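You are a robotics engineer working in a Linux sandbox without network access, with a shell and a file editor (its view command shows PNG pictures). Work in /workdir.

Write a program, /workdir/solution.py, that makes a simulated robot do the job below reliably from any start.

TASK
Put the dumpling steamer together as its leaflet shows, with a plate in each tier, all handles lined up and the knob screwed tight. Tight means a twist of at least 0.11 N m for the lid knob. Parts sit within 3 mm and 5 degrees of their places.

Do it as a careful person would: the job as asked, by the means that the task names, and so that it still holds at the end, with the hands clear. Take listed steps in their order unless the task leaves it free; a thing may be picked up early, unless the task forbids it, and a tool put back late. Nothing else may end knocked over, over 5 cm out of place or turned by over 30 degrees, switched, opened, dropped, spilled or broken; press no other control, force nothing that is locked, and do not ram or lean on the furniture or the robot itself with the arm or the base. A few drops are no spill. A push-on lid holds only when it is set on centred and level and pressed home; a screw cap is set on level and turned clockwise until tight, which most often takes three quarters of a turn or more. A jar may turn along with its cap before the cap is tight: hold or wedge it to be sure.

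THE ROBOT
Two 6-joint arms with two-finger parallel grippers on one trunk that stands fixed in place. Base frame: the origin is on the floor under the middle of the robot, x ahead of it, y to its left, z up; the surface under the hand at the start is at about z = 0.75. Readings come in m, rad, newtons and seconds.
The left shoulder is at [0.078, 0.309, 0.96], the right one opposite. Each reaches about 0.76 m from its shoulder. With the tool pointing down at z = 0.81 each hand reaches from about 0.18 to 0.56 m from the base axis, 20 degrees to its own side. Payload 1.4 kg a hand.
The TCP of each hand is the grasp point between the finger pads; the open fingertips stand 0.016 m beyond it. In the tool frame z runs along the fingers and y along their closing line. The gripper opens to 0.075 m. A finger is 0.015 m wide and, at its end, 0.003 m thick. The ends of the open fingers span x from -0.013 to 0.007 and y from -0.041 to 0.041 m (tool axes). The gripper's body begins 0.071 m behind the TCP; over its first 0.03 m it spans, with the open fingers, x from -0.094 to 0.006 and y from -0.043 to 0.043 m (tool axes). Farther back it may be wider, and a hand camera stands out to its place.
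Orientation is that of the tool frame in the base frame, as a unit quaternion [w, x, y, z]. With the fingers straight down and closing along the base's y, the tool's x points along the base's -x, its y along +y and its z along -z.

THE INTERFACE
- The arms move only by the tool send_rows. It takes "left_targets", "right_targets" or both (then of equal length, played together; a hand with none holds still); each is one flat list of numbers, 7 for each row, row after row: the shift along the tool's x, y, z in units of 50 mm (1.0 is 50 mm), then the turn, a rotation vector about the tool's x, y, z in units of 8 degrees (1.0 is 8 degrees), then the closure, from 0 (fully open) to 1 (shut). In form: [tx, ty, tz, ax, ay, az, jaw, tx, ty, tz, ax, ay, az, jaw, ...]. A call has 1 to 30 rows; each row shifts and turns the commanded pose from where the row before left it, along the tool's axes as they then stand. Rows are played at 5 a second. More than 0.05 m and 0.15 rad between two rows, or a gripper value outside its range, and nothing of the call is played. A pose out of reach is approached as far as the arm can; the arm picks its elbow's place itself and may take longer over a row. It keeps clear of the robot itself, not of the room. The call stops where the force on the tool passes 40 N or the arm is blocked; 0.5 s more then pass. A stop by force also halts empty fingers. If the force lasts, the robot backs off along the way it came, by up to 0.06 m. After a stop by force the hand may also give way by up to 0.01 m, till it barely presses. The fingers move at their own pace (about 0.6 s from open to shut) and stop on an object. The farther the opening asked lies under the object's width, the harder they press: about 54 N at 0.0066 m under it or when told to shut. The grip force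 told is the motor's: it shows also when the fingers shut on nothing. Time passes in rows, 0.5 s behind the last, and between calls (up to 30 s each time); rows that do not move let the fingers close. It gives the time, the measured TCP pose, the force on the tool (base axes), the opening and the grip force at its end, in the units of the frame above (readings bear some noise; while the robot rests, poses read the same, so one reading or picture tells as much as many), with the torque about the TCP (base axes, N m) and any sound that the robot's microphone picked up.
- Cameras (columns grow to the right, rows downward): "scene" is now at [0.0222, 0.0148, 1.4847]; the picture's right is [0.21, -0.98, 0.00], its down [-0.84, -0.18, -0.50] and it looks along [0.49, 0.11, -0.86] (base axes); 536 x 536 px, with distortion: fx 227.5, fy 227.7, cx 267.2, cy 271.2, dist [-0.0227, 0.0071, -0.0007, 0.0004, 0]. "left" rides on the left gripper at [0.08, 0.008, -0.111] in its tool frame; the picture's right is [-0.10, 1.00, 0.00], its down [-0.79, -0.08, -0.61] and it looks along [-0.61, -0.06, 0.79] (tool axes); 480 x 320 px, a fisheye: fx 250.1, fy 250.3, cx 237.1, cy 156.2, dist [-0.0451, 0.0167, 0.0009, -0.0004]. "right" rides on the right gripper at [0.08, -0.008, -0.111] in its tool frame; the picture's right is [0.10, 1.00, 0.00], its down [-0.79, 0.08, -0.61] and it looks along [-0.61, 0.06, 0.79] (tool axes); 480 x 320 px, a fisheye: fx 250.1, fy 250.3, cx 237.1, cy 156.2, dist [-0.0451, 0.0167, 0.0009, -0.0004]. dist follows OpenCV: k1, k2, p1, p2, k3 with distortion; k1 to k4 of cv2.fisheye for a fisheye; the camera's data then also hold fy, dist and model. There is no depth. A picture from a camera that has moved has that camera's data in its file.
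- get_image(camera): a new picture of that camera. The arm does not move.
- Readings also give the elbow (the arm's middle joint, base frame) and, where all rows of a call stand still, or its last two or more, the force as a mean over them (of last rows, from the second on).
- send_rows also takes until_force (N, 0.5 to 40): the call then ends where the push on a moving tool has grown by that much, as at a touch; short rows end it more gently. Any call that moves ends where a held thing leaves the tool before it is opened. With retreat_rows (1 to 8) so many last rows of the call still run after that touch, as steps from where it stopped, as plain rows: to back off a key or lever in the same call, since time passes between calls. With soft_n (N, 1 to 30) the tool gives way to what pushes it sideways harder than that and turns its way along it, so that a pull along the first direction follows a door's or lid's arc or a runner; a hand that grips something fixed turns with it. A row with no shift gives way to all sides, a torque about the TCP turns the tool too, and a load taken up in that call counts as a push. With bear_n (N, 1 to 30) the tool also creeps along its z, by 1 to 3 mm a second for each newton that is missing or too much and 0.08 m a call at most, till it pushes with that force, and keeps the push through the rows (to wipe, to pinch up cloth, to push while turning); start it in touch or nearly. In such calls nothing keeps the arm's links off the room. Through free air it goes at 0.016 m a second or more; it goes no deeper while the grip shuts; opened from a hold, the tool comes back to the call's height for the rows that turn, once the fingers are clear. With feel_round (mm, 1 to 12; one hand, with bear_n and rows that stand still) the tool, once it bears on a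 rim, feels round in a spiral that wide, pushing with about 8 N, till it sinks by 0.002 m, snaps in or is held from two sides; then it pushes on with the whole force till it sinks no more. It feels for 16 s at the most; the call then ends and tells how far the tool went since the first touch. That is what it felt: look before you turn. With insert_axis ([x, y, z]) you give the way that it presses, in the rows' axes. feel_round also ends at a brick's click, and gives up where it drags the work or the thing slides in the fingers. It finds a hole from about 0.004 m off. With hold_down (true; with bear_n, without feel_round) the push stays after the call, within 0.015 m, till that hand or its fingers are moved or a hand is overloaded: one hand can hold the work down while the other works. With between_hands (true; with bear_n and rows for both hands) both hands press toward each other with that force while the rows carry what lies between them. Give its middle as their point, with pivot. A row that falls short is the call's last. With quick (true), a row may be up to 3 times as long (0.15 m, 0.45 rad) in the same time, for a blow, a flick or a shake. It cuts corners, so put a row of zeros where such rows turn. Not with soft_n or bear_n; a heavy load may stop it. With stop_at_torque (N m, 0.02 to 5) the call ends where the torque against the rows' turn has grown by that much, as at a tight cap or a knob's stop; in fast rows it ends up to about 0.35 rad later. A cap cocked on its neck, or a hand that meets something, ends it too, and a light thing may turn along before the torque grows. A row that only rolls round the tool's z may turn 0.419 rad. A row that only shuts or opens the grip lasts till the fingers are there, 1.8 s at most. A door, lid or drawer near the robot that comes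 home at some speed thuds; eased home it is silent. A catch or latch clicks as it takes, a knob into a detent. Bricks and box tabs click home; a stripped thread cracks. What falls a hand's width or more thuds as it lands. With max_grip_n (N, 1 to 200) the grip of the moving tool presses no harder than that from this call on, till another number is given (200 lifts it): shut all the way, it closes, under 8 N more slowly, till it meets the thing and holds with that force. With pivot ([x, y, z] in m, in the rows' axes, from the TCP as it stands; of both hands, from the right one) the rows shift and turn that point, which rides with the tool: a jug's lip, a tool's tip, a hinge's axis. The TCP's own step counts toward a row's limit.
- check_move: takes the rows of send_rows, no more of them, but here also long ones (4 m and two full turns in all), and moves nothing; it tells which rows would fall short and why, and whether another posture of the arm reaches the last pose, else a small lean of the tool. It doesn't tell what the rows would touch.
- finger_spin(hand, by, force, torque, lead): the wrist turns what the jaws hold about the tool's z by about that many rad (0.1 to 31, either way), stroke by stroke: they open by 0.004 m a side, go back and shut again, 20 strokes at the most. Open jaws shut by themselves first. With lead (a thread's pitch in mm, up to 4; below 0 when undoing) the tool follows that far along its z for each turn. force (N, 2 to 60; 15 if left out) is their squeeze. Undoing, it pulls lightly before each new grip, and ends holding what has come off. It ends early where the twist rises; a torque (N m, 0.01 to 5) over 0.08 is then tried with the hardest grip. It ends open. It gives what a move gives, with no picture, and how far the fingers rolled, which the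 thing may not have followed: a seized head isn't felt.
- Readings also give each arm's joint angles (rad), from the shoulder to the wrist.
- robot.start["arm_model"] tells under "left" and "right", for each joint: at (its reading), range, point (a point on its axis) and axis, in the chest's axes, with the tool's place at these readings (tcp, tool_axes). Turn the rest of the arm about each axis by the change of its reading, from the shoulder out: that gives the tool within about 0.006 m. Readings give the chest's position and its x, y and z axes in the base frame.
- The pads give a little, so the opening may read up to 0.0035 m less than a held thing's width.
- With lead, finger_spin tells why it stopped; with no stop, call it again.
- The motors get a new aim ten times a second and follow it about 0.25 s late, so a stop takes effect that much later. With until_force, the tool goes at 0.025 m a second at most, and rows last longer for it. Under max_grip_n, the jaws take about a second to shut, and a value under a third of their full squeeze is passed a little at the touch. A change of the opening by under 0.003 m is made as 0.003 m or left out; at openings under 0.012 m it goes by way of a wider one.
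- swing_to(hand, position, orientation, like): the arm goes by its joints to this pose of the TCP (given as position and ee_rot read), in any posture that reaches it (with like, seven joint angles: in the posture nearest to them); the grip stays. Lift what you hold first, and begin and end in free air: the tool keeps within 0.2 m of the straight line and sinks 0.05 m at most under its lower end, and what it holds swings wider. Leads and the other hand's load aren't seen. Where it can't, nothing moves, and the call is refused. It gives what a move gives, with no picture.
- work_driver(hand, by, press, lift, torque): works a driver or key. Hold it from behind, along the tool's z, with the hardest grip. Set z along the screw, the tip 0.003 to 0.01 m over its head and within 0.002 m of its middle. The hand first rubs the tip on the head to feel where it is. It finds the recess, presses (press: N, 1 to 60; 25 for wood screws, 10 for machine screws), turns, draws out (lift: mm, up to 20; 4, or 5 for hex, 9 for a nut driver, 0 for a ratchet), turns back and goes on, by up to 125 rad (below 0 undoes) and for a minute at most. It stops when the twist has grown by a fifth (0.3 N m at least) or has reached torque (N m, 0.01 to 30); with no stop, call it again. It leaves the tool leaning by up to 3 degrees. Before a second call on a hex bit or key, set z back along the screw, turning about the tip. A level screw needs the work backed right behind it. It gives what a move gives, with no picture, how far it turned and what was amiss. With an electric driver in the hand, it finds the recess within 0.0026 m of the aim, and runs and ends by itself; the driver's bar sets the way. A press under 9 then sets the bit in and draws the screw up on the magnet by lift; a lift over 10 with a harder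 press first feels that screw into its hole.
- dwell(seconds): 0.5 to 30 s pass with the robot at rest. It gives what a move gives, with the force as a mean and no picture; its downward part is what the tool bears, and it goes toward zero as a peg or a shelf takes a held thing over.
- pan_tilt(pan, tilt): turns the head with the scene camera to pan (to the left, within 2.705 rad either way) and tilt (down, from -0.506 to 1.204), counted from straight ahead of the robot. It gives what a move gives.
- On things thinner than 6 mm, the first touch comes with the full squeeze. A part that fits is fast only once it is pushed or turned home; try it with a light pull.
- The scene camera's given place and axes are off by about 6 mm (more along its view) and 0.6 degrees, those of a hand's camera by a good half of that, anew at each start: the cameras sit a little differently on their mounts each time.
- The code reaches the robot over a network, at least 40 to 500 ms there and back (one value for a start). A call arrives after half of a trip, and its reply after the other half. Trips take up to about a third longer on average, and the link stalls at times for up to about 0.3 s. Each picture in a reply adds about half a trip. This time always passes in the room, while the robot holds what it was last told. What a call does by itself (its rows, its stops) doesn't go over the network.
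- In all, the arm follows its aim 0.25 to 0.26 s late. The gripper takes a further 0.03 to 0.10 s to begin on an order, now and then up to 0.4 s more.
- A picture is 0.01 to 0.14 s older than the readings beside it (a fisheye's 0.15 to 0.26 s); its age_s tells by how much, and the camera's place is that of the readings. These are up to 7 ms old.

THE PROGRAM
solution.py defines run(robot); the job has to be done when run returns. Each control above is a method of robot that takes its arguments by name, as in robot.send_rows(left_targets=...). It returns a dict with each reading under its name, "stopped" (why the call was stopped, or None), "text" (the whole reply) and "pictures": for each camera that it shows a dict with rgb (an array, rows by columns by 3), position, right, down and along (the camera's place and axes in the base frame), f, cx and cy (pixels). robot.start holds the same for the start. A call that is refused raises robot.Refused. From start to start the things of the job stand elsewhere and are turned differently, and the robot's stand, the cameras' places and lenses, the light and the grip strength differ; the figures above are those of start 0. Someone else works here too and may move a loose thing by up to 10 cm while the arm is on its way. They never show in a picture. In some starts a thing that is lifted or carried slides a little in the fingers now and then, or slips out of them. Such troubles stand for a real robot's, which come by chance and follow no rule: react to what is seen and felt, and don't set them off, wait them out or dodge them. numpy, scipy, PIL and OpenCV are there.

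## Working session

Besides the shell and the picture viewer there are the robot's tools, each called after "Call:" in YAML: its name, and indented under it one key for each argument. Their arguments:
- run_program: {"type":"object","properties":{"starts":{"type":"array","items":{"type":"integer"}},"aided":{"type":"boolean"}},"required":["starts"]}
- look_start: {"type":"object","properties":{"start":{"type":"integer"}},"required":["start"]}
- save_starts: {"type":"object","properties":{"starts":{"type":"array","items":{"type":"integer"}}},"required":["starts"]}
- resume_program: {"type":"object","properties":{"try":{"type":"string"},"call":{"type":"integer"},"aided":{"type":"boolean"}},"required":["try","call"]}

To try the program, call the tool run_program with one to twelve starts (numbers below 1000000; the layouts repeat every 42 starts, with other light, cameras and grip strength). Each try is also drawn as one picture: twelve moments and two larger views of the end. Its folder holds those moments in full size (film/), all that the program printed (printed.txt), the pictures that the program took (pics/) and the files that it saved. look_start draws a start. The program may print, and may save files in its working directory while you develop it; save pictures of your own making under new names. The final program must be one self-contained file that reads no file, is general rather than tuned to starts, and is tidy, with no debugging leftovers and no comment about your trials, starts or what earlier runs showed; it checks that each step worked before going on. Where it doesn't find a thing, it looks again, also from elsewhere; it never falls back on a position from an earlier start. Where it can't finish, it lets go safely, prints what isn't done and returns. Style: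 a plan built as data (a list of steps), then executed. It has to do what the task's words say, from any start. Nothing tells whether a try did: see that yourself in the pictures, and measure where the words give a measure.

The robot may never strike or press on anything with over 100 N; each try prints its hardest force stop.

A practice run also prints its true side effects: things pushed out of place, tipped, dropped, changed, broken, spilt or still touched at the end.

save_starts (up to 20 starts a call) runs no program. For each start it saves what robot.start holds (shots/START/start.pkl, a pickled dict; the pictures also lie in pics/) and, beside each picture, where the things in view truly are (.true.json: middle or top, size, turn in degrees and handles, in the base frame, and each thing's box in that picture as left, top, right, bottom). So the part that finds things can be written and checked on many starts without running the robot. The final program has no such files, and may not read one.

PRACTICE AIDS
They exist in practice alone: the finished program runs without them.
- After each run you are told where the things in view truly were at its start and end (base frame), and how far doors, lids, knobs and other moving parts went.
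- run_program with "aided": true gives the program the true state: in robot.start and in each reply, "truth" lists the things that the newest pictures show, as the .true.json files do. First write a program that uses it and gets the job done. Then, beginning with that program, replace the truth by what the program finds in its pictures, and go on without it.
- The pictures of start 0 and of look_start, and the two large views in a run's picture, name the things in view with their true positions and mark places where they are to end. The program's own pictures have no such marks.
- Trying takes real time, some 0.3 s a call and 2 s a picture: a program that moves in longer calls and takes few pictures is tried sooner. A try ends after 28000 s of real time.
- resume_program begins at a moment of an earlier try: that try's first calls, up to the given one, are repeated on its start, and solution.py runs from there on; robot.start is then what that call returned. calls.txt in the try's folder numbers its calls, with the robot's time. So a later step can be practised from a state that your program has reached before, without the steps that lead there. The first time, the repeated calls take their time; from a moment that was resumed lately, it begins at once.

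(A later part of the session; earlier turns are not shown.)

```bash
cd /workdir && awk '/STEP second tier/{f=1} f' runs/037_start22/trace.txt | grep -v "in hand" | cut -c1-200 | sed -n '22,75p'
```

```text
 248.4 c146 left reach<fit_in n1 to [455  46 917] off [-0.3  2.0  0.2] 0.6 F [ 0.5 -0.5  0.1] Tz -0.02 TRUE tier-pot [  3.0   1.0 127.0] yaw 0 tilt 5 EST [  2.4   2.9 126.7] yaw 0.1 tilt 5.6
 249.4 c147 left reach<fit_in n1 to [455  44 915] off [-0.8 -1.0 -1.3] 0.2 F [ 3.5 -1.5  0.3] Tz 0.02 TRUE tier-pot [  3.0   0.0 124.0] yaw 0 tilt 5 EST [  1.9   0.3 125.4] yaw -0.0 tilt 5.8
 249.4 c148   pic37 find_load<view<look q 0.62 (181+22) moved 0.2 0.1 tier [0.0s]
 249.4 c148   pic37 look<fit_in<add q 0.54 (140+1) moved 2.4 1.2 plate err [-3.8 -4.3 -0.5] yaw 0.0 tilt 0.0/0 [0.4s]
 249.4 c148     bias [ -5.5   7.0 -11.5] [5.7 2.6 0.3] TRUE tier-pot [  3.0   0.0 124.0] yaw 0 tilt 5 EST [  1.6   0.8 125.0] yaw -0.3 tilt 6.0
 252.0 c149 left fit_in<add n1 to [457  45 906] off [1.1 0.5 2.0] 0.2 F [ 1.4 -0.8 -1.2] Tz 0.00 TRUE tier-pot [  4.0  -2.0 116.0] yaw 0 tilt 6 EST [  3.9   1.2 116.2] yaw -0.0 tilt 6.2
 255.1 c150 left fit_in<add n2 to [453  44 901] off [2.5 1.5 1.7] 0.8 F [-2.7  1.1 -1.7] Tz 0.03 TRUE tier-pot [ -1.0  -2.0 106.0] yaw 0 tilt 1 EST [ -1.2   0.7 104.7] yaw 0.1 tilt 0.8
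 256.8 c151 left fit_in<add n2 to [456  45 898] off [1.3 0.6 4.1] 0.5 F [ 1.1 -2.0  1.0] Tz 0.11 TRUE tier-pot [  2.0  -2.0 103.0] yaw 0 tilt 1 EST [  1.5   0.8 101.8] yaw 0.1 tilt 0.5
 258.1 c152 left fit_in<add n1 to [456  45 901] off [1.0 0.9 3.4] 0.3 F [-1.2  0.3 -1.5] Tz 0.05 TRUE tier-pot [  1.0  -2.0 105.0] yaw 0 tilt 1 EST [  1.1   0.9 103.7] yaw 0.0 tilt 0.3
 259.1 c153 left jaws 22 -> 21.8 0.1
 261.2 c154 left release<add n2 to [458  51 944] off [ 1.4  0.0 -0.3] 0.2 F [ 0.9  0.3 -1.4] Tz 0.00 
 261.2 c155   pic38 look<accept<add q 0.53 (356+43) moved 2.6 1.1 tier err [-7.5 -3.9  1.7] yaw -0.4 tilt 0.3/0 [0.6s]
 261.2 c155     bias [-5.9  6.5 -9.7] [4.5 2.5 0.5]
 261.2 c155     misfit accept<add 4.7 6.4 1.2 TRUE tier-tier [ 2.0 -1.0 42.0] yaw 0 tilt 0 EST [ 1.8  4.4 48.4] yaw -0.0 tilt 1.2
 261.2 c155 TROUBLE the tier does not sit in its place add<attempt<attempt
 263.0 c156 left jaws 22 -> 21.8 0.0
 264.9 c157 left recover<attempt n1 to [450  68 983] off [-1.8 -0.2  1.5] 0.2 F [-0.5 -0.5 -0.8] Tz 0.05 
 270.4 c158 left travel<park n1 to [ 173  552 1017] off [ 3.2  2.2 -2.6] 0.4 F [-0.1  0.0 -0.5] Tz -0.04 
 270.4 c159 SURVEY stack 3 pot err [-6.6 -6.8 -0.0] yaw -0.5 tilt 0.0/0
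 270.4 c159     [622 497 754] lid err [ 4.9  3.0 -3.9] yaw -0.5 tilt 0.5/0
 270.4 c159     [ 404 -384  755] plate err [-1.5 -6.6 -2.6] yaw 0.0 tilt 2.0/0
 270.4 c159     [ 401 -143  754] plate err [ 0.2 -6.1 -3.1] yaw 0.0 tilt 0.7/0
 270.4 c159     [524  67 858] tier err [-6.8 -0.4  6.3] yaw -0.7 tilt 1.2/0
 270.4 c159     [614 303 754] tier err [ 4.0 -0.9 -3.8] yaw 0.0 tilt 0.5/0
 270.4 c159     [ 588 -344  754] knob err [ 3.1 -5.7 -4.5] yaw 0.0 tilt 0.1/0
 272.5 c160 left jaws 75 -> 75.0 0.1
 276.6 c161 left travel<go_to_look n1 to [462  87 965] off [-0.5 -2.2 -0.3] 0.4 F [-2.6  1.7 -0.9] Tz 0.04 
 276.6 c162   pic40 look<accept<add q 0.41 (294+73) moved 9.9 1.3 tier err [-6.8 -0.4  6.3] yaw -0.7 tilt 1.2/0 [0.6s]
 276.6 c162     bias [-3.5 10.0 -6.1] [4.5 4.3 0.5]
 276.6 c162     misfit accept<add 2.4 5.1 1.1 TRUE tier-tier [ 2.0 -1.0 42.0] yaw 0 tilt 0 EST [-1.2  1.5 47.1] yaw -1.2 tilt 1.1
 276.6 c162 PLAN tier left final True cost 0.2 from [521.0  64.0 857.0] to [522.0  62.0 852.0] tilt 24 yaw -72 -> -70
 279.1 c163 left jaws 22 -> 21.6 0.0
 282.0 c164 left travel<pick n1 to [449  59 959] off [-0.2  1.9 -1.0] 0.3 F [-2.8  2.7 -2.1] Tz 0.02 
 282.0 c165   pic41 look<pick<fetch q 0.69 (218+24) moved 6.2 1.7 tier err [-9.9 -3.4  3.8] yaw -0.6 tilt 0.8/0 [0.8s]
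 282.0 c165     bias [-7.0  8.5 -6.2] [5.1 2.2 0.6]
 284.8 c166 left reach<pick n1 to [452  49 930] off [ 0.7 -0.4  1.1] 0.2 F [-0.1  0.6  0.2] Tz -0.03 
 284.8 c167   pic42 look<pick<fetch q 0.66 (209+20) moved 0.9 0.3 tier err [-9.8 -3.4  3.8] yaw -0.7 tilt 0.7/0 [0.3s]
 284.8 c167     bias [-7.1  9.1 -6.2] [5.3 2.2 0.6]
 287.8 c168 left pick<fetch n2 to [453  45 903] off [ 0.3 -0.1 -0.1] 0.2 F [-0.4  0.2  1.0] Tz -0.03 
 287.8 c169   pic43 look<pick<fetch q 0.65 (195+10) moved 0.7 0.3 tier err [-9.9 -3.6  3.9] yaw -0.4 tilt 0.7/0 [0.3s]
 287.8 c169     bias [-6.8  9.5 -6.5] [5.3 2.2 0.6]
 289.5 c170 left jaws 0 -> 2.8 56.7
 291.1 c171 left pick<fetch n1 to [449  46 931] off [-3.8  1.5 -4.9] 1.5 F [ 0.1  0.5 -2.3] Tz -0.03 TRUE tier-pot [ -4.0  -1.0 131.0] yaw 1 tilt 1 EST [ -5.6   3.5 134.6] yaw 0.5 tilt 1.5
 291.1 c172   pic44 find_load<view<pick q 0.64 (180+22) moved 1.5 1.0 tier [0.1s]
 292.6 c173 left travel<fit_in n1 to [455  44 941] off [-0.6 -0.2 -0.9] 0.3 F [ 3.5 -1.3 -0.8] Tz 0.00 TRUE tier-pot [  5.0  -3.0 147.0] yaw 0 tilt 5 EST [  2.1   0.6 152.7] yaw 0.0 tilt 5.7
 292.6 c174   pic45 find_load<view<look q 0.60 (180+22) moved 0.2 0.1 tier [0.0s]
 292.6 c174   pic45 look<fit_in<add q 0.52 (99+12) moved 5.3 1.1 plate err [-2.8 -3.3 -0.5] yaw 0.0 tilt 0.0/0 [0.5s]
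 292.6 c174     bias [ -3.9   8.8 -10.1] [ 4.9  2.9 -0.0] TRUE tier-pot [  5.0  -3.0 147.0] yaw 0 tilt 5 EST [  4.6  -0.9 148.3] yaw -0.5 tilt 4.9
 294.9 c175 left reach<fit_in n1 to [455  45 914] off [-0.9  0.9 -1.1] 0.5 F [ 3.2 -1.3 -1.6] Tz -0.02 TRUE tier-pot [  1.0  -1.0 124.0] yaw 0 tilt 6 EST [  1.9   1.4 125.3] yaw -0.3 tilt 5.6
 295.9 c176 left reach<fit_in n1 to [456  44 915] off [ 0.9 -0.4  0.5] 0.5 F [ 8.4 -4.7 -0.1] Tz -0.03 TRUE tier-pot [  3.0  -1.0 125.0] yaw 1 tilt 6 EST [  3.5   0.8 127.6] yaw 0.2 tilt 6.4
 295.9 c177   pic46 find_load<view<look q 0.62 (180+22) moved 0.1 0.0 tier [0.0s]
 295.9 c177   pic46 look<fit_in<add q 0.52 (132+2) moved 0.9 0.5 plate err [-2.8 -3.3 -0.5] yaw 0.0 tilt 0.0/0 [0.4s]
 295.9 c177     bias [ -4.1   8.3 -10.9] [ 5.3  3.0 -0.1] TRUE tier-pot [  3.0  -1.0 125.0] yaw 1 tilt 6 EST [  3.3   0.2 126.6] yaw 0.1 tilt 6.4
 298.6 c178 left fit_in<add n1 to [456  45 903] off [0.3 0.6 0.9] 0.2 F [ 0.0  0.3 -0.6] Tz 0.05 TRUE tier-pot [  2.0  -2.0 115.0] yaw 1 tilt 6 EST [  3.1   1.3 115.0] yaw -0.1 tilt 6.1
```

```bash
cd /workdir && grep "look<accept" runs/037_start22/trace.txt | head -4 | cut -c1-160; cat dev/fm.py; python dev/fm.py 037_start22 2 0.85 31 37 38 40
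```

```text
  87.3 c45   pic17 look<accept<add q 0.64 (275+88) moved 1.7 0.8 tier err [-3.1 -7.1  0.6] yaw -0.9 tilt 0.4/0 [0.5s]
 220.1 c131   pic30 look<accept<add q 0.44 (230+95) moved 4.6 0.7 plate err [-2.6 -5.2  2.1] yaw 0.0 tilt 0.8/0 [0.5s]
 261.2 c155   pic38 look<accept<add q 0.53 (356+43) moved 2.6 1.1 tier err [-7.5 -3.9  1.7] yaw -0.4 tilt 0.3/0 [0.6s]
 276.6 c162   pic40 look<accept<add q 0.41 (294+73) moved 9.9 1.3 tier err [-6.8 -0.4  6.3] yaw -0.7 tilt 1.2/0 [0.6s]
import sys,cv2,numpy as np
run=sys.argv[1]; cols=int(sys.argv[2]); sc=float(sys.argv[3]); ims=[]
for i in sys.argv[4:]:
    r=run
    if ':' in i: r,i=i.split(':')
    im=cv2.imread(f'/workdir/runs/{r}/fits/{int(i):03d}.jpg')
    if im is None: im=np.zeros((640,960,3),np.uint8)
    if im.shape[0]>700: im=im[200:840,56:1016]
    ims.append(cv2.resize(im,None,fx=sc,fy=sc,interpolation=cv2.INTER_AREA))
while len(ims)%cols: ims.append(ims[0]*0)
cv2.imwrite('/tmp/c.png',np.vstack([np.hstack(ims[i:i+cols]) for i in range(0,len(ims),cols)]))
```

View /tmp/c.png

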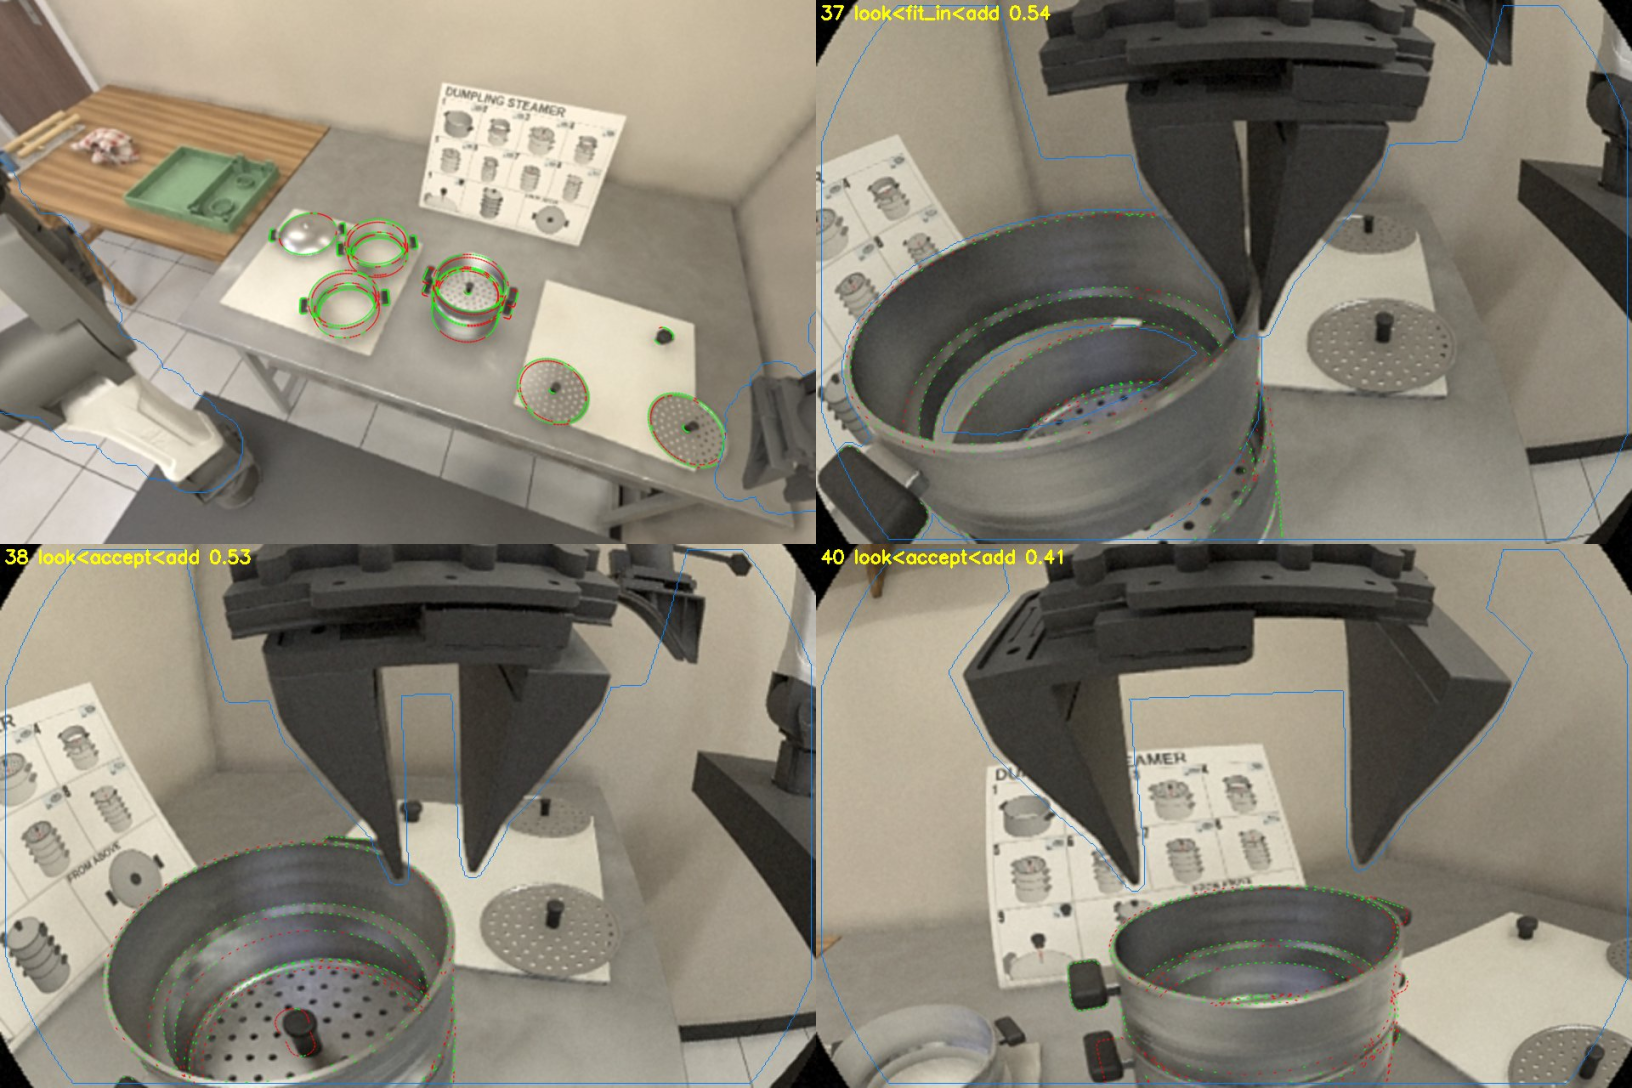

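```bash
cd /workdir && awk '/STEP knob on the stud/{f=1} f' runs/037_start29/trace.txt | grep -v "creep\|find_load" | cut -c1-215 | sed -n '1,200p' | grep "PLAN\|TROUBLE\|STEP\|bias.*TRUE\|mount_knob<attempt n\|jaws\|in hand\|release\|SURVEY\|knob err" | cut -c1-200 | head -120
```

```text
 723.4 c437 STEP knob on the stud
 730.3 c439 SURVEY stack 8 pot err [ 0.8 -5.3  0.0] yaw -1.1 tilt 0.0/0
 733.9 c441   pic79 POSES 71 19 51 51 -7 3 27 36 24 31 24 7 -10 52 55 54 3 1 15 17 18 22 17 13 2 56 knob err [ 5.0 -1.4 -3.8] yaw 0.0 tilt 0.1/0
 742.4 c443   pic80 POSES 76 12 -9 46 43 43 -3 5 28 43 28 40 30 4 9 42 43 42 6 -14 16 27 12 30 28 16 knob err [ 3.2 -5.0 -4.6] yaw 0.0 tilt 0.0/0
 742.4 c443 PLAN knob right final False cost 0.0 from [ 521.0 -271.0  753.0] to [ 450.0 -110.0  754.0] tilt 15 yaw 39 -> 40
 749.8 c444 right jaws 54 -> 53.6 0.0
 751.8 c446   pic81 look<pick<fetch q 0.76 (0+46) moved 6.1 1.1 knob err [ 3.3 -4.2 -5.4] yaw 0.0 tilt 0.2/0 [0.1s]
 753.7 c448   pic82 look<pick<fetch q 0.77 (0+51) moved 0.9 0.9 knob err [ 3.2 -4.2 -5.2] yaw 0.0 tilt 0.4/0 [0.1s]
 756.6 c450   pic83 look<pick<fetch q 0.73 (0+55) moved 1.3 1.3 knob err [ 3.1 -4.2 -5.0] yaw 0.0 tilt 0.6/0 [0.1s]
 759.0 c451 right jaws 0 -> 31.0 22.2
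 760.8 c453     in hand [ 1.6 -0.1 25.1] z [-13.4   0.9 -55.7] w 31.0
 763.8 c455     in hand [ 1.7 -0.1 25.0] z [-13.4   1.2 -55.7] w 31.0
 777.2 c465 right jaws 54 -> 53.6 0.0
 779.3 c466 right release<set_down n2 to [ 445 -116  817] off [-1.2 -0.8 -3.2] 0.2 F [-0.8  0.0 -0.9] Tz -0.01 
 782.3 c468 SURVEY stack 8 pot err [ 0.8 -5.3  0.0] yaw -1.1 tilt 0.0/0
 784.2 c469 right jaws 75 -> 74.9 0.0
 787.2 c471   pic87 POSES 76 10 45 45 44 -9 5 30 40 38 37 26 -2 1 42 45 17 -4 20 30 31 9 34 28 3 -1 knob err [ 4.6  1.8 -3.8] yaw 0.0 tilt 0.1/0
 787.2 c471 PLAN knob left final True cost 0.9 from [ 452.0 -109.0  754.0] to [522.0 112.0 972.0] tilt 35 yaw -23 -> -24
 796.7 c473 left jaws 54 -> 54.4 0.0
 801.8 c475   pic88 look<pick<fetch q 0.75 (0+49) moved 9.0 1.4 knob err [ 4.1  0.7 -3.8] yaw 0.0 tilt 0.3/0 [0.3s]
 803.9 c477   pic89 look<pick<fetch q 0.79 (0+56) moved 1.4 1.6 knob err [ 3.9  0.6 -3.6] yaw 0.0 tilt 0.6/0 [0.3s]
 809.1 c481   pic90 look<pick<fetch q 0.81 (0+59) moved 3.1 1.6 knob err [ 4.1  0.9 -3.4] yaw 0.0 tilt 0.9/0 [0.2s]
 810.8 c483   pic91 look<pick<fetch q 0.80 (0+59) moved 1.6 1.7 knob err [ 4.1  0.8 -3.2] yaw 0.0 tilt 1.2/0 [0.2s]
 812.4 c485   pic92 look<pick<fetch q 0.82 (0+59) moved 2.7 0.9 knob err [ 3.8  0.6 -3.3] yaw 0.0 tilt 1.3/0 [0.2s]
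 819.5 c490 left jaws 0 -> 31.0 23.0
 821.2 c492     in hand [13.2 -0.0 26.2] z [-33.2  -0.6 -46.7] w 31.0
 826.5 c494     in hand [13.0 -0.0 26.5] z [-33.1  -0.6 -46.7] w 31.0
 826.5 c494     bias [ 2.8  0.3 -5.0] [ 1.5  2.7 -1.4] TRUE knob-lid [-2.0 -1.0 75.0] yaw 48 tilt 4 EST [ 1.4 -1.2 73.1] yaw 89.7 tilt 0.5
 829.9 c496     in hand [13.1 -0.0 26.4] z [-33.1  -0.7 -46.8] w 31.0
 829.9 c496     bias [ 1.6 -0.5 -5.3] [ 2.0  2.4 -0.7] TRUE knob-lid [-4.0  1.0 50.0] yaw 48 tilt 4 EST [-1.9 -0.7 48.6] yaw -89.9 tilt 0.7
 832.8 c499     in hand [13.0  0.0 26.6] z [-32.7  -1.0 -47.1] w 31.0
 832.8 c499     bias [ 1.6 -1.2 -5.0] [ 2.1  2.4 -0.6] TRUE knob-lid [-3.0  1.0 51.0] yaw 47 tilt 4 EST [-0.9 -0.7 49.4] yaw 89.4 tilt 0.7
 834.6 c501     in hand [12.9  0.0 26.7] z [-32.5  -1.0 -47.2] w 31.0
 834.6 c501     bias [ 1.9 -1.1 -4.9] [ 2.0  2.4 -0.8] TRUE knob-lid [-2.0  1.0 52.0] yaw 47 tilt 5 EST [ 0.8 -0.1 49.6] yaw 89.5 tilt 0.2
 837.4 c504     in hand [12.8  0.0 27.0] z [-32.7  -1.0 -47.1] w 31.0
 837.4 c504     bias [ 1.6 -1.0 -5.0] [ 1.9  2.5 -0.9] TRUE knob-lid [-3.0  1.0 51.0] yaw 47 tilt 5 EST [-0.2 -0.2 48.8] yaw 89.5 tilt 0.5
 841.2 c505 left mount_knob<attempt n1 to [ 519  113 1008] off [ 1.5 -0.6  8.9] 1.3 F [ 2.4 -0.5  2.6] Tz 0.01 TRUE knob-lid [-2.0  2.0 44.0] yaw 47 tilt 3 EST [ 1.8 -0.8 42.0] yaw 89.3 tilt 1.3
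 841.2 c506     in hand [12.8 -0.0 26.9] z [-32.5  -1.0 -47.2] w 31.0
 841.2 c506     bias [-0.4  0.7 -4.8] [ 1.9  2.2 -0.5] TRUE knob-lid [-2.0  2.0 44.0] yaw 47 tilt 3 EST [-0.1  0.9 42.3] yaw 89.7 tilt 1.8
 843.5 c507 left mount_knob<attempt n1 to [ 516  114 1012] off [-1.8  0.2 -1.8] 0.3 F [-2.9  1.2 -1.1] Tz 0.06 TRUE knob-lid [-3.0  2.0 48.0] yaw 47 tilt 5 EST [-1.8  0.2 46.2] yaw 89.2 tilt 0.1
 845.7 c510     in hand [12.8  0.0 26.9] z [-32.5  -1.0 -47.2] w 31.0
 845.7 c510     bias [ 0.4  1.9 -5.1] [ 2.0  2.2 -0.4] TRUE knob-lid [ 0.0  0.0 50.0] yaw 47 tilt 5 EST [ 2.3 -0.5 47.9] yaw 89.5 tilt 0.2
 848.6 c513     in hand [12.8 -0.0 27.0] z [-32.5  -1.1 -47.2] w 31.0
 848.6 c513     bias [ 0.1  1.2 -5.5] [ 2.0  2.2 -0.5] TRUE knob-lid [-1.0  0.0 51.0] yaw 47 tilt 5 EST [ 1.4 -1.0 48.3] yaw 89.4 tilt 0.3
 851.4 c516     in hand [12.8  0.0 27.0] z [-32.5  -1.0 -47.2] w 31.0
 851.4 c516     bias [ 0.1  1.9 -5.1] [ 1.9  2.0 -0.5] TRUE knob-lid [-2.0  1.0 52.0] yaw 47 tilt 5 EST [ 0.0  0.6 50.1] yaw 89.4 tilt 0.2
 854.3 c519     in hand [12.8  0.0 26.9] z [-32.4  -1.0 -47.2] w 31.0
 854.3 c519     bias [ 0.4  1.9 -4.8] [ 2.0  2.1 -0.4] TRUE knob-lid [-1.0  0.0 51.0] yaw 47 tilt 5 EST [ 1.0 -0.4 48.9] yaw 89.5 tilt 0.2
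 858.1 c520 left mount_knob<attempt n1 to [ 519  115 1008] off [0.2 1.5 9.3] 0.8 F [ 2.6 -1.7  3.0] Tz 0.06 TRUE knob-lid [-1.0  0.0 44.0] yaw 47 tilt 4 EST [ 1.9  1.5 42.3] yaw 89.6 tilt 0.8
 858.1 c521     in hand [12.8 -0.0 26.9] z [-32.6  -1.1 -47.1] w 31.0
 858.1 c521     bias [-0.7 -0.0 -4.9] [ 2.0  2.1 -0.6] TRUE knob-lid [-1.0  0.0 44.0] yaw 47 tilt 4 EST [ 0.9 -0.5 42.2] yaw 89.4 tilt 0.6
 860.4 c522 left mount_knob<attempt n1 to [ 520  113 1012] off [ 0.9 -0.7 -1.1] 0.1 F [-3.4  0.6 -1.5] Tz 0.00 TRUE knob-lid [ 0.0  0.0 49.0] yaw 47 tilt 5 EST [ 2.4 -0.7 46.9] yaw 89.4 tilt 0.0
 862.6 c525     in hand [12.8  0.0 27.0] z [-32.7  -1.1 -47.1] w 31.0
 862.6 c525     bias [-0.6 -0.4 -5.4] [ 2.0  2.3 -0.7] TRUE knob-lid [-2.0  2.0 51.0] yaw 47 tilt 5 EST [ 0.2  1.2 48.5] yaw 89.4 tilt 0.2
 866.4 c526 left mount_knob<attempt n1 to [ 518  116 1007] off [0.2 0.3 8.7] 1.0 F [ 3.7 -1.2  4.7] Tz -0.04 TRUE knob-lid [-2.0  3.0 44.0] yaw 47 tilt 4 EST [ 0.5  1.7 41.8] yaw 89.7 tilt 1.0
 866.4 c527     in hand [12.8 -0.0 26.9] z [-32.8  -1.0 -47.0] w 31.0
 866.4 c527     bias [-0.5 -0.2 -4.9] [ 2.0  2.4 -0.7] TRUE knob-lid [-2.0  3.0 44.0] yaw 47 tilt 4 EST [ 0.5  1.8 42.3] yaw 89.7 tilt 0.8
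 868.7 c528 left mount_knob<attempt n1 to [ 517  115 1016] off [-0.1 -0.5  1.9] 0.3 F [ 3.7 -1.0  2.0] Tz -0.02 TRUE knob-lid [-2.0  4.0 52.0] yaw 47 tilt 4 EST [-0.0  1.0 50.0] yaw 89.6 tilt 0.3
 869.8 c530     in hand [13.0 -0.0 26.7] z [-32.9  -1.0 -46.9] w 31.0
 869.8 c530     bias [ 0.3  1.9 -5.0] [ 2.0  2.3 -0.5] TRUE knob-lid [-3.0  4.0 51.0] yaw 48 tilt 5 EST [-0.6  2.9 48.8] yaw 90.0 tilt 0.3
 872.7 c533     in hand [12.9  0.1 26.7] z [-32.6  -1.2 -47.1] w 31.0
 872.7 c533     bias [ 0.4  1.8 -4.8] [ 1.9  2.3 -0.5] TRUE knob-lid [-4.0  2.0 52.0] yaw 47 tilt 4 EST [-1.4  1.1 50.1] yaw 89.6 tilt 0.4
 875.4 c536     in hand [12.8  0.0 26.9] z [-32.6  -1.2 -47.1] w 31.0
 875.4 c536     bias [ 0.2  1.7 -4.9] [ 2.0  2.3 -0.5] TRUE knob-lid [-4.0  1.0 49.0] yaw 47 tilt 5 EST [-2.2  0.1 47.0] yaw 89.5 tilt 0.5
 878.9 c537 left mount_knob<attempt n1 to [ 517  116 1008] off [1.1 1.6 9.4] 0.9 F [ 3.0 -2.0  4.8] Tz 0.07 TRUE knob-lid [-3.0  0.0 44.0] yaw 47 tilt 4 EST [-0.1  1.5 42.5] yaw 89.6 tilt 0.9
 878.9 c538     in hand [12.8  0.0 26.9] z [-32.8  -1.1 -47.0] w 31.0
 878.9 c538     bias [-0.5 -0.2 -5.0] [ 2.0  2.4 -0.7] TRUE knob-lid [-3.0  0.0 44.0] yaw 47 tilt 4 EST [-0.9 -0.4 42.3] yaw 89.4 tilt 0.7
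 881.2 c539 left mount_knob<attempt n1 to [ 517  116 1018] off [0.5 1.8 4.0] 0.4 F [-4.0  1.7 -2.4] Tz 0.01 TRUE knob-lid [-3.0  2.0 54.0] yaw 47 tilt 4 EST [-0.9  1.8 52.0] yaw 89.5 tilt 0.4
 883.4 c542     in hand [13.0 -0.0 26.7] z [-32.8  -1.0 -47.0] w 31.0
 883.4 c542     bias [ 0.3  1.8 -4.9] [ 1.9  2.2 -0.4] TRUE knob-lid [-1.0  1.0 51.0] yaw 47 tilt 5 EST [ 0.9  0.5 48.8] yaw 89.8 tilt 0.0
 885.1 c544     in hand [12.9  0.0 26.8] z [-32.6  -1.1 -47.1] w 31.0
 885.1 c544     bias [ 0.3  2.0 -5.1] [ 2.0  2.3 -0.4] TRUE knob-lid [-2.0 -1.0 51.0] yaw 47 tilt 5 EST [ 0.1 -1.6 48.8] yaw 89.4 tilt 0.2
 888.8 c545 left mount_knob<attempt n1 to [ 518  112 1007] off [-0.1  0.0  8.8] 1.5 F [ 2.5 -1.1  3.6] Tz 0.03 TRUE knob-lid [-2.0 -2.0 44.0] yaw 47 tilt 3 EST [ 0.3 -1.7 42.0] yaw 89.3 tilt 1.5
 888.8 c546     in hand [12.9 -0.0 26.7] z [-32.7  -1.1 -47.0] w 31.0
 888.8 c546     bias [-0.2  0.7 -4.9] [ 2.0  2.1 -0.4] TRUE knob-lid [-2.0 -2.0 44.0] yaw 47 tilt 3 EST [-0.2 -3.0 42.2] yaw 89.2 tilt 1.4
 891.1 c547 left mount_knob<attempt n1 to [ 517  114 1011] off [-1.0  1.4 -2.5] 0.3 F [-2.4  0.1 -0.3] Tz 0.02 TRUE knob-lid [-3.0  0.0 48.0] yaw 47 tilt 5 EST [-1.0 -0.2 45.5] yaw 89.7 tilt 0.2
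 891.1 c547 TROUBLE the knob does not go onto the stud mount_knob<attempt<attempt
 897.4 c550     in hand [12.8 -0.1 26.9] z [-32.5  -0.8 -47.2] w 31.0
 908.4 c558 left jaws 54 -> 53.6 0.0
 910.4 c559 left release<set_down n2 to [408 315 822] off [ 0.6  0.3 -3.5] 0.3 F [-0.9 -0.3 -1.8] Tz 0.04 
 914.2 c561 SURVEY stack 8 pot err [ 0.8 -5.3  0.0] yaw -1.1 tilt 0.0/0
 914.2 c561     [422 309 754] knob err [ 5.7  0.2 -4.0] yaw 0.0 tilt 0.0/0
 916.1 c562 left jaws 75 -> 74.9 0.0
 919.4 c564   pic116 POSES 76 18 17 47 48 0 -9 25 37 38 36 28 14 -8 28 53 52 -3 2 20 23 13 21 21 11 4 knob err [ 4.8  0.3 -4.8] yaw 0.0 tilt 0.1/0
 919.4 c564 PLAN knob left final True cost 0.9 from [421.0 309.0 753.0] to [522.0 112.0 972.0] tilt 35 yaw -22 -> -24
 926.5 c565 left jaws 54 -> 53.6 0.1
 929.7 c567   pic117 look<pick<fetch q 0.77 (0+48) moved 2.1 1.0 knob err [ 4.7  0.6 -4.6] yaw 0.0 tilt 0.2/0 [0.1s]
 932.7 c570   pic118 look<pick<fetch q 0.80 (0+55) moved 2.3 1.6 knob err [ 4.4  0.5 -4.3] yaw 0.0 tilt 0.5/0 [0.1s]
 936.8 c573   pic119 look<pick<fetch q 0.80 (0+61) moved 0.9 2.3 knob err [ 4.2  0.5 -4.1] yaw 0.0 tilt 1.0/0 [0.2s]
 939.4 c574 left jaws 0 -> 31.0 22.9
 941.1 c576     in hand [10.3 -0.0 26.0] z [-30.6  -0.3 -48.5] w 31.0
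 946.2 c578     in hand [10.1 -0.0 26.4] z [-30.4  -0.6 -48.6] w 31.0
 946.2 c578     bias [ 2.6  3.4 -5.2] [ 1.3  2.8 -1.1] TRUE knob-lid [-1.0  3.0 77.0] yaw 49 tilt 4 EST [ 3.7  3.3 74.1] yaw 89.0 tilt 0.5
```

```bash
cd /workdir && awk '/c578 /{f=1} f' runs/037_start29/trace.txt | grep -v "creep" | cut -c1-215 | sed -n '1,200p' | grep "PLAN\|TROUBLE\|STEP\|bias.*TRUE\|mount_knob<attempt n\|jaws\|in hand\|release\|SURVEY\|knob err\|TEXT\|find_load" | cut -c1-200 | head -64
```

```text
 946.2 c578   pic121 find_load<view<look q 0.76 (0+43) moved 0.4 0.4 knob [0.0s]
 946.2 c578     in hand [10.1 -0.0 26.4] z [-30.4  -0.6 -48.6] w 31.0
 946.2 c578     bias [ 2.6  3.4 -5.2] [ 1.3  2.8 -1.1] TRUE knob-lid [-1.0  3.0 77.0] yaw 49 tilt 4 EST [ 3.7  3.3 74.1] yaw 89.0 tilt 0.5
 950.6 c581   pic122 find_load<view<look q 0.75 (0+43) moved 0.2 0.5 knob [0.0s]
 950.6 c581     in hand [10.0  0.0 26.5] z [-30.0  -0.9 -48.8] w 31.0
 950.6 c581     bias [-0.0  2.1 -4.9] [ 2.0  2.0 -0.6] TRUE knob-lid [-5.0 -1.0 50.0] yaw 49 tilt 4 EST [-3.1 -1.2 48.3] yaw -89.9 tilt 1.6
 953.5 c584   pic123 find_load<view<look q 0.78 (0+43) moved 0.0 0.1 knob [0.0s]
 953.5 c584     in hand [10.0  0.0 26.5] z [-30.1  -1.0 -48.8] w 31.0
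 953.5 c584     bias [-1.1 -0.0 -4.4] [ 1.8  1.7 -0.8] TRUE knob-lid [-3.0 -1.0 51.0] yaw 49 tilt 5 EST [-1.3 -1.4 49.0] yaw 89.5 tilt 0.1
 956.3 c587   pic124 find_load<view<look q 0.78 (0+45) moved 0.2 0.2 knob [0.0s]
 956.3 c587     in hand [ 9.9 -0.0 26.7] z [-29.9  -0.9 -48.8] w 31.0
 956.3 c587     bias [-1.4 -0.4 -4.4] [ 1.9  1.7 -0.8] TRUE knob-lid [-2.0  0.0 51.0] yaw 49 tilt 5 EST [-0.6 -0.2 48.4] yaw 89.8 tilt 0.2
 960.0 c588 left mount_knob<attempt n1 to [ 518  115 1006] off [1.1 1.0 9.1] 0.8 F [ 3.2 -0.9  3.4] Tz 0.04 TRUE knob-lid [ 0.0  2.0 44.0] yaw 49 tilt 5 EST [ 1.3  0.9 42.2] yaw 89.3 tilt 0.8
 960.0 c589   pic125 find_load<view<look q 0.80 (0+43) moved 0.1 0.0 knob [0.0s]
 960.0 c589     in hand [ 9.9  0.0 26.6] z [-29.9  -0.9 -48.9] w 31.0
 960.0 c589     bias [-0.8  0.0 -4.4] [ 2.0  2.0 -0.7] TRUE knob-lid [ 0.0  2.0 44.0] yaw 49 tilt 5 EST [ 1.7  1.4 42.2] yaw 89.4 tilt 0.5
 962.3 c590 left mount_knob<attempt n1 to [ 518  114 1012] off [ 0.9 -0.4  0.1] 0.3 F [-4.4  2.3 -2.8] Tz 0.05 TRUE knob-lid [-1.0  1.0 50.0] yaw 48 tilt 5 EST [ 0.8 -0.4 48.1] yaw 89.2 tilt 0.2
 963.4 c592   pic126 find_load<view<look q 0.79 (0+45) moved 0.3 0.0 knob [0.0s]
 963.4 c592     in hand [ 9.8 -0.0 26.9] z [-29.9  -0.9 -48.9] w 31.0
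 963.4 c592     bias [-0.3  1.6 -4.6] [ 1.8  1.9 -0.6] TRUE knob-lid [ 0.0  2.0 50.0] yaw 49 tilt 5 EST [ 2.4  1.4 47.5] yaw 89.8 tilt 0.2
 966.2 c595   pic127 find_load<view<look q 0.79 (0+45) moved 0.1 0.2 knob [0.0s]
 966.2 c595     in hand [ 9.7 -0.0 26.9] z [-29.8  -0.9 -48.9] w 31.0
 966.2 c595     bias [-0.3  1.8 -4.4] [ 2.0  1.9 -0.3] TRUE knob-lid [-1.0  1.0 51.0] yaw 49 tilt 5 EST [ 0.8  0.6 48.6] yaw 89.8 tilt 0.0
 969.1 c598   pic128 find_load<view<look q 0.77 (0+43) moved 0.2 0.2 knob [0.0s]
 969.1 c598     in hand [ 9.8  0.1 26.8] z [-29.7  -1.0 -49.0] w 31.0
 969.1 c598     bias [-0.6  1.2 -5.0] [ 2.0  1.9 -0.4] TRUE knob-lid [ 0.0  0.0 49.0] yaw 48 tilt 5 EST [ 1.6 -0.4 47.0] yaw 89.3 tilt 0.1
 972.6 c599 left mount_knob<attempt n1 to [ 519  114 1000] off [ 1.0 -0.2  3.2] 0.4 F [ 1.9 -0.8  1.3] Tz 0.03 TRUE knob-lid [ 1.0 -1.0 39.0] yaw 48 tilt 5 EST [ 2.6 -0.3 36.3] yaw 89.5 tilt 0.4
 972.6 c600   pic129 find_load<view<look q 0.73 (0+45) moved 0.1 0.1 knob [0.0s]
 972.6 c600     in hand [ 9.8  0.0 26.9] z [-29.7  -1.0 -49.0] w 31.0
 972.6 c600     bias [-0.8  0.3 -4.8] [ 2.0  1.9 -0.7] TRUE knob-lid [ 1.0 -1.0 39.0] yaw 48 tilt 5 EST [ 2.4 -1.3 36.3] yaw 89.2 tilt 0.4
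 974.3 c601 left mount_knob<attempt n1 to [ 519  114 1004] off [1.7 0.3 3.7] 0.6 F [ 2.3 -0.3 -0.9] Tz 0.00 TRUE knob-lid [ 1.0  0.0 42.0] yaw 48 tilt 5 EST [ 1.9  0.2 39.8] yaw 89.6 tilt 0.6
 975.4 c602   TEXT ['heard: thud']
 975.4 c602 left jaws 54 -> 54.0 0.1
 977.5 c603   TEXT ['heard: thud, thud']
 977.5 c603 left release<mount_knob n2 to [ 509  118 1044] off [ 1.1 -1.3 -0.7] 0.5 F [-3.5  1.5 -1.8] Tz 0.02 
 977.5 c603 STEP screw the knob tight
 982.6 c605 right jaws 75 -> 74.9 0.1
 986.5 c607   pic130 look<read_stack<inspect q 0.46 (309+141) moved 1.7 0.3 knob err [  270.8 -1763.5   970.2] yaw 0.0 tilt 0.0/71 [1.6s]
 991.9 c609   pic131 look<read_stack<hold q 0.47 (234+139) moved 6.2 0.8 knob err [  270.8 -1763.5   970.2] yaw 0.0 tilt 0.0/71 [1.5s]
 999.0 c612   pic132 look<read_stack<hold q 0.60 (224+137) moved 4.2 0.3 knob err [  270.8 -1763.5   970.2] yaw 0.0 tilt 0.0/71 [0.4s]
1005.5 c617   pic133 look<read_stack<hold q 0.65 (221+118) moved 0.7 0.1 knob err [  270.8 -1763.5   970.2] yaw 0.0 tilt 0.0/71 [0.4s]
1008.6 c619   pic134 look<read_stack<hold q 0.66 (224+118) moved 3.1 0.2 knob err [  270.8 -1763.5   970.2] yaw 0.0 tilt 0.0/71 [0.4s]
1015.3 c621 right jaws 0 -> 36.0 16.6
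1015.3 c621 STROKEPLAN 7 29.99999999999999 [ 10.0 -50.0]
1016.4 c622 left jaws 54 -> 54.0 0.1
1021.1 c624   pic135 look<read_knob<approach_knob q 0.15 (39+64) moved 3.4 0.6 knob err [  271.0 -1764.7   970.2] yaw 0.0 tilt 0.0/71 [0.3s]
1021.1 c624 TROUBLE the left camera does not find the knob look<read_knob<approach_knob
1022.6 c625 left jaws 54 -> 54.0 0.0
1025.4 c627 right jaws 56 -> 55.8 0.1
1033.0 c630 right jaws 75 -> 74.9 0.1
1035.0 c632   pic136 look<read_stack<inspect q 0.46 (308+138) moved 2.7 0.4 knob err [  271.0 -1764.7   970.2] yaw 0.0 tilt 0.0/71 [1.5s]
1040.0 c634   pic137 look<read_stack<hold q 0.52 (238+139) moved 2.8 0.1 knob err [  271.0 -1764.7   970.2] yaw 0.0 tilt 0.0/71 [1.3s]
1046.7 c637   pic138 look<read_stack<hold q 0.57 (223+142) moved 4.4 0.2 knob err [  271.0 -1764.7   970.2] yaw 0.0 tilt 0.0/71 [0.4s]
1053.2 c642   pic139 look<read_stack<hold q 0.62 (221+134) moved 2.2 0.3 knob err [  271.0 -1764.7   970.2] yaw 0.0 tilt 0.0/71 [0.4s]
1059.7 c647   pic140 look<read_stack<hold q 0.64 (220+135) moved 0.8 0.3 knob err [  271.0 -1764.7   970.2] yaw 0.0 tilt 0.0/71 [0.4s]
1067.7 c650 right jaws 0 -> 36.0 17.4
1067.7 c650 STROKEPLAN 7 29.99999999999999 [ 10.0 -50.0]
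1068.9 c651 left jaws 54 -> 54.0 0.0
1074.1 c653   pic141 look<read_knob<approach_knob q 0.13 (39+60) moved 2.9 0.6 knob err [  271.1 -1764.4   970.2] yaw 0.0 tilt 0.0/71 [0.4s]
1074.1 c653 TROUBLE the left camera does not find the knob look<read_knob<approach_knob
1075.7 c654 left jaws 54 -> 54.0 0.0
1078.5 c656 right jaws 56 -> 55.8 0.1
1086.1 c659 right jaws 75 -> 74.9 0.0
1088.0 c661   pic142 look<read_stack<inspect q 0.43 (293+137) moved 1.7 0.6 knob err [  271.1 -1764.4   970.2] yaw 0.0 tilt 0.0/71 [1.6s]
```

```bash
cd /workdir && for d in runs/02[0-9]* runs/03*; do [ -f $d/trace.txt ] && awk -v d=$(basename $d) '/PLAN knob.*final True/{p=$5" "$(NF-5)" "$(NF-4)" "$(NF-2)" "$NF} /in hand/{h=$0; sub(/.*in hand/,"",h)} /mount_knob<attempt n1.*TRUE knob/{ if(p!=""){s=$0; sub(/.*TRUE knob-lid/,"",s); print d,p,h,s; p=""}}' $d/trace.txt; done | cut -c1-200; grep -c "mount_knob<attempt n1.*TRUE" runs/02[5-9]*/trace.txt runs/03*/trace.txt | grep -v ":0"
```

```text
020_start0 right tilt 45 40 54  [13.5 -0.0 24.1] z [-40.8  -0.1 -40.2] w 30.7  [ 0.0  0.0 38.0] yaw 78 tilt 2 EST [ 0.9  1.6 37.2] yaw -75.3 tilt 0.4
024_start13 left tilt 25 -50 -52  [ 6.1 -0.0 27.9] z [-23.7   0.1 -52.2] w 31.0  [ 0.0  0.0 37.0] yaw -49 tilt 2 EST [-0.3 -0.7 35.0] yaw 88.4 tilt 0.1
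028_start20 right tilt 40 61 54  [12.6 -0.3 26.2] z [-36.4   0.9 -44.3] w 30.9  [ 0.0  0.0 37.0] yaw 27 tilt 4 EST [ 1.7  0.9 35.2] yaw 89.7 tilt 0.4
028_start21 left tilt 25 -40 -41  [ 5.5 -0.2 27.0] z [-22.3   1.3 -52.8] w 30.9  [ 0.0  0.0 36.0] yaw 55 tilt 1 EST [ 0.7 -1.0 35.1] yaw -89.7 tilt 0.4
028_start23 left tilt 30 -20 -23  [ 6.7 -0.3 26.6] z [-26.8   1.6 -50.6] w 30.9  [ 0.0 -1.0 36.0] yaw -89 tilt 1 EST [ 1.5 -0.7 35.0] yaw -89.9 tilt 0.5
028_start34 left tilt 25 -31 -30  [ 4.7  0.1 27.2] z [-21.3  -1.3 -53.2] w 31.0  [-1.0  2.0 44.0] yaw -49 tilt 3 EST [-0.5  0.4 42.2] yaw -89.6 tilt 1.0
031_start6 left tilt 40 -48 -35  [14.4 -0.1 25.6] z [-37.1   0.3 -43.7] w 30.8  [ 0.0  0.0 38.0] yaw -83 tilt 5 EST [ 1.3 -0.8 36.2] yaw -75.2 tilt 0.7
031_start9 left tilt 30 -20 -21  [10.5 -0.0 27.0] z [-26.1  -0.2 -51.0] w 31.0  [ 0.0  0.0 36.0] yaw 51 tilt 0 EST [ 1.0 -0.4 34.6] yaw 88.3 tilt 0.6
033_start16 left tilt 30 -10 -11  [ 8.4 -0.0 26.2] z [-27.9  -0.8 -50.1] w 30.9  [ 0.0  0.0 37.0] yaw 23 tilt 3 EST [ 1.1 -0.7 35.7] yaw -89.1 tilt 0.6
033_start24 left tilt 25 -10 -17  [ 5.7 -0.0 25.8] z [-23.0  -1.2 -52.5] w 30.8  [ 0.0  0.0 36.0] yaw -85 tilt 1 EST [ 1.4  1.4 35.2] yaw 76.0 tilt 0.6
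034_start15 left tilt 35 -20 -19  [11.9 -0.2 24.7] z [-32.1   0.3 -47.5] w 30.8  [ 0.0  0.0 36.0] yaw 77 tilt 0 EST [ 0.6  0.0 34.7] yaw -89.6 tilt 0.3
037_start18 left tilt 30 60 12  [ 8.8 -0.0 27.3] z [-25.7   0.3 -51.2] w 30.8  [-2.0  1.0 44.0] yaw -49 tilt 5 EST [ 0.2  1.0 41.6] yaw 45.8 tilt 0.8
037_start29 left tilt 35 -23 -24  [12.8  0.0 27.0] z [-32.7  -1.0 -47.1] w 31.0  [-2.0  2.0 44.0] yaw 47 tilt 3 EST [ 1.8 -0.8 42.0] yaw 89.3 tilt 1.3
037_start29 left tilt 35 -22 -24  [ 9.9 -0.0 26.7] z [-29.9  -0.9 -48.8] w 31.0  [ 0.0  2.0 44.0] yaw 49 tilt 5 EST [ 1.3  0.9 42.2] yaw 89.3 tilt 0.8
037_start36 left tilt 35 -11 -12  [10.4 -0.2 25.5] z [-32.2   1.2 -47.4] w 31.1  [ 0.0  0.0 36.0] yaw -11 tilt 1 EST [ 1.1  0.0 35.8] yaw 88.2 tilt 0.3
037_start7 left tilt 30 -99 -31  [ 9.6 -0.2 28.5] z [-27.8   0.2 -50.1] w 30.8  [ 1.0 -1.0 38.0] yaw 72 tilt 4 EST [ 1.4 -0.2 36.2] yaw -30.3 tilt 0.5
runs/028_start20/trace.txt:2
runs/028_start21/trace.txt:2
runs/028_start23/trace.txt:2
runs/028_start34/trace.txt:4
runs/031_start6/trace.txt:2
runs/031_start9/trace.txt:2
runs/033_start16/trace.txt:2
runs/033_start24/trace.txt:2
runs/034_start15/trace.txt:2
runs/037_start18/trace.txt:4
runs/037_start29/trace.txt:14
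runs/037_start36/trace.txt:2
runs/037_start7/trace.txt:2
```

```bash
cd /workdir && python dev/fm.py 037_start29 2 0.85 119 120 124 129
```

```text
(no output)
```

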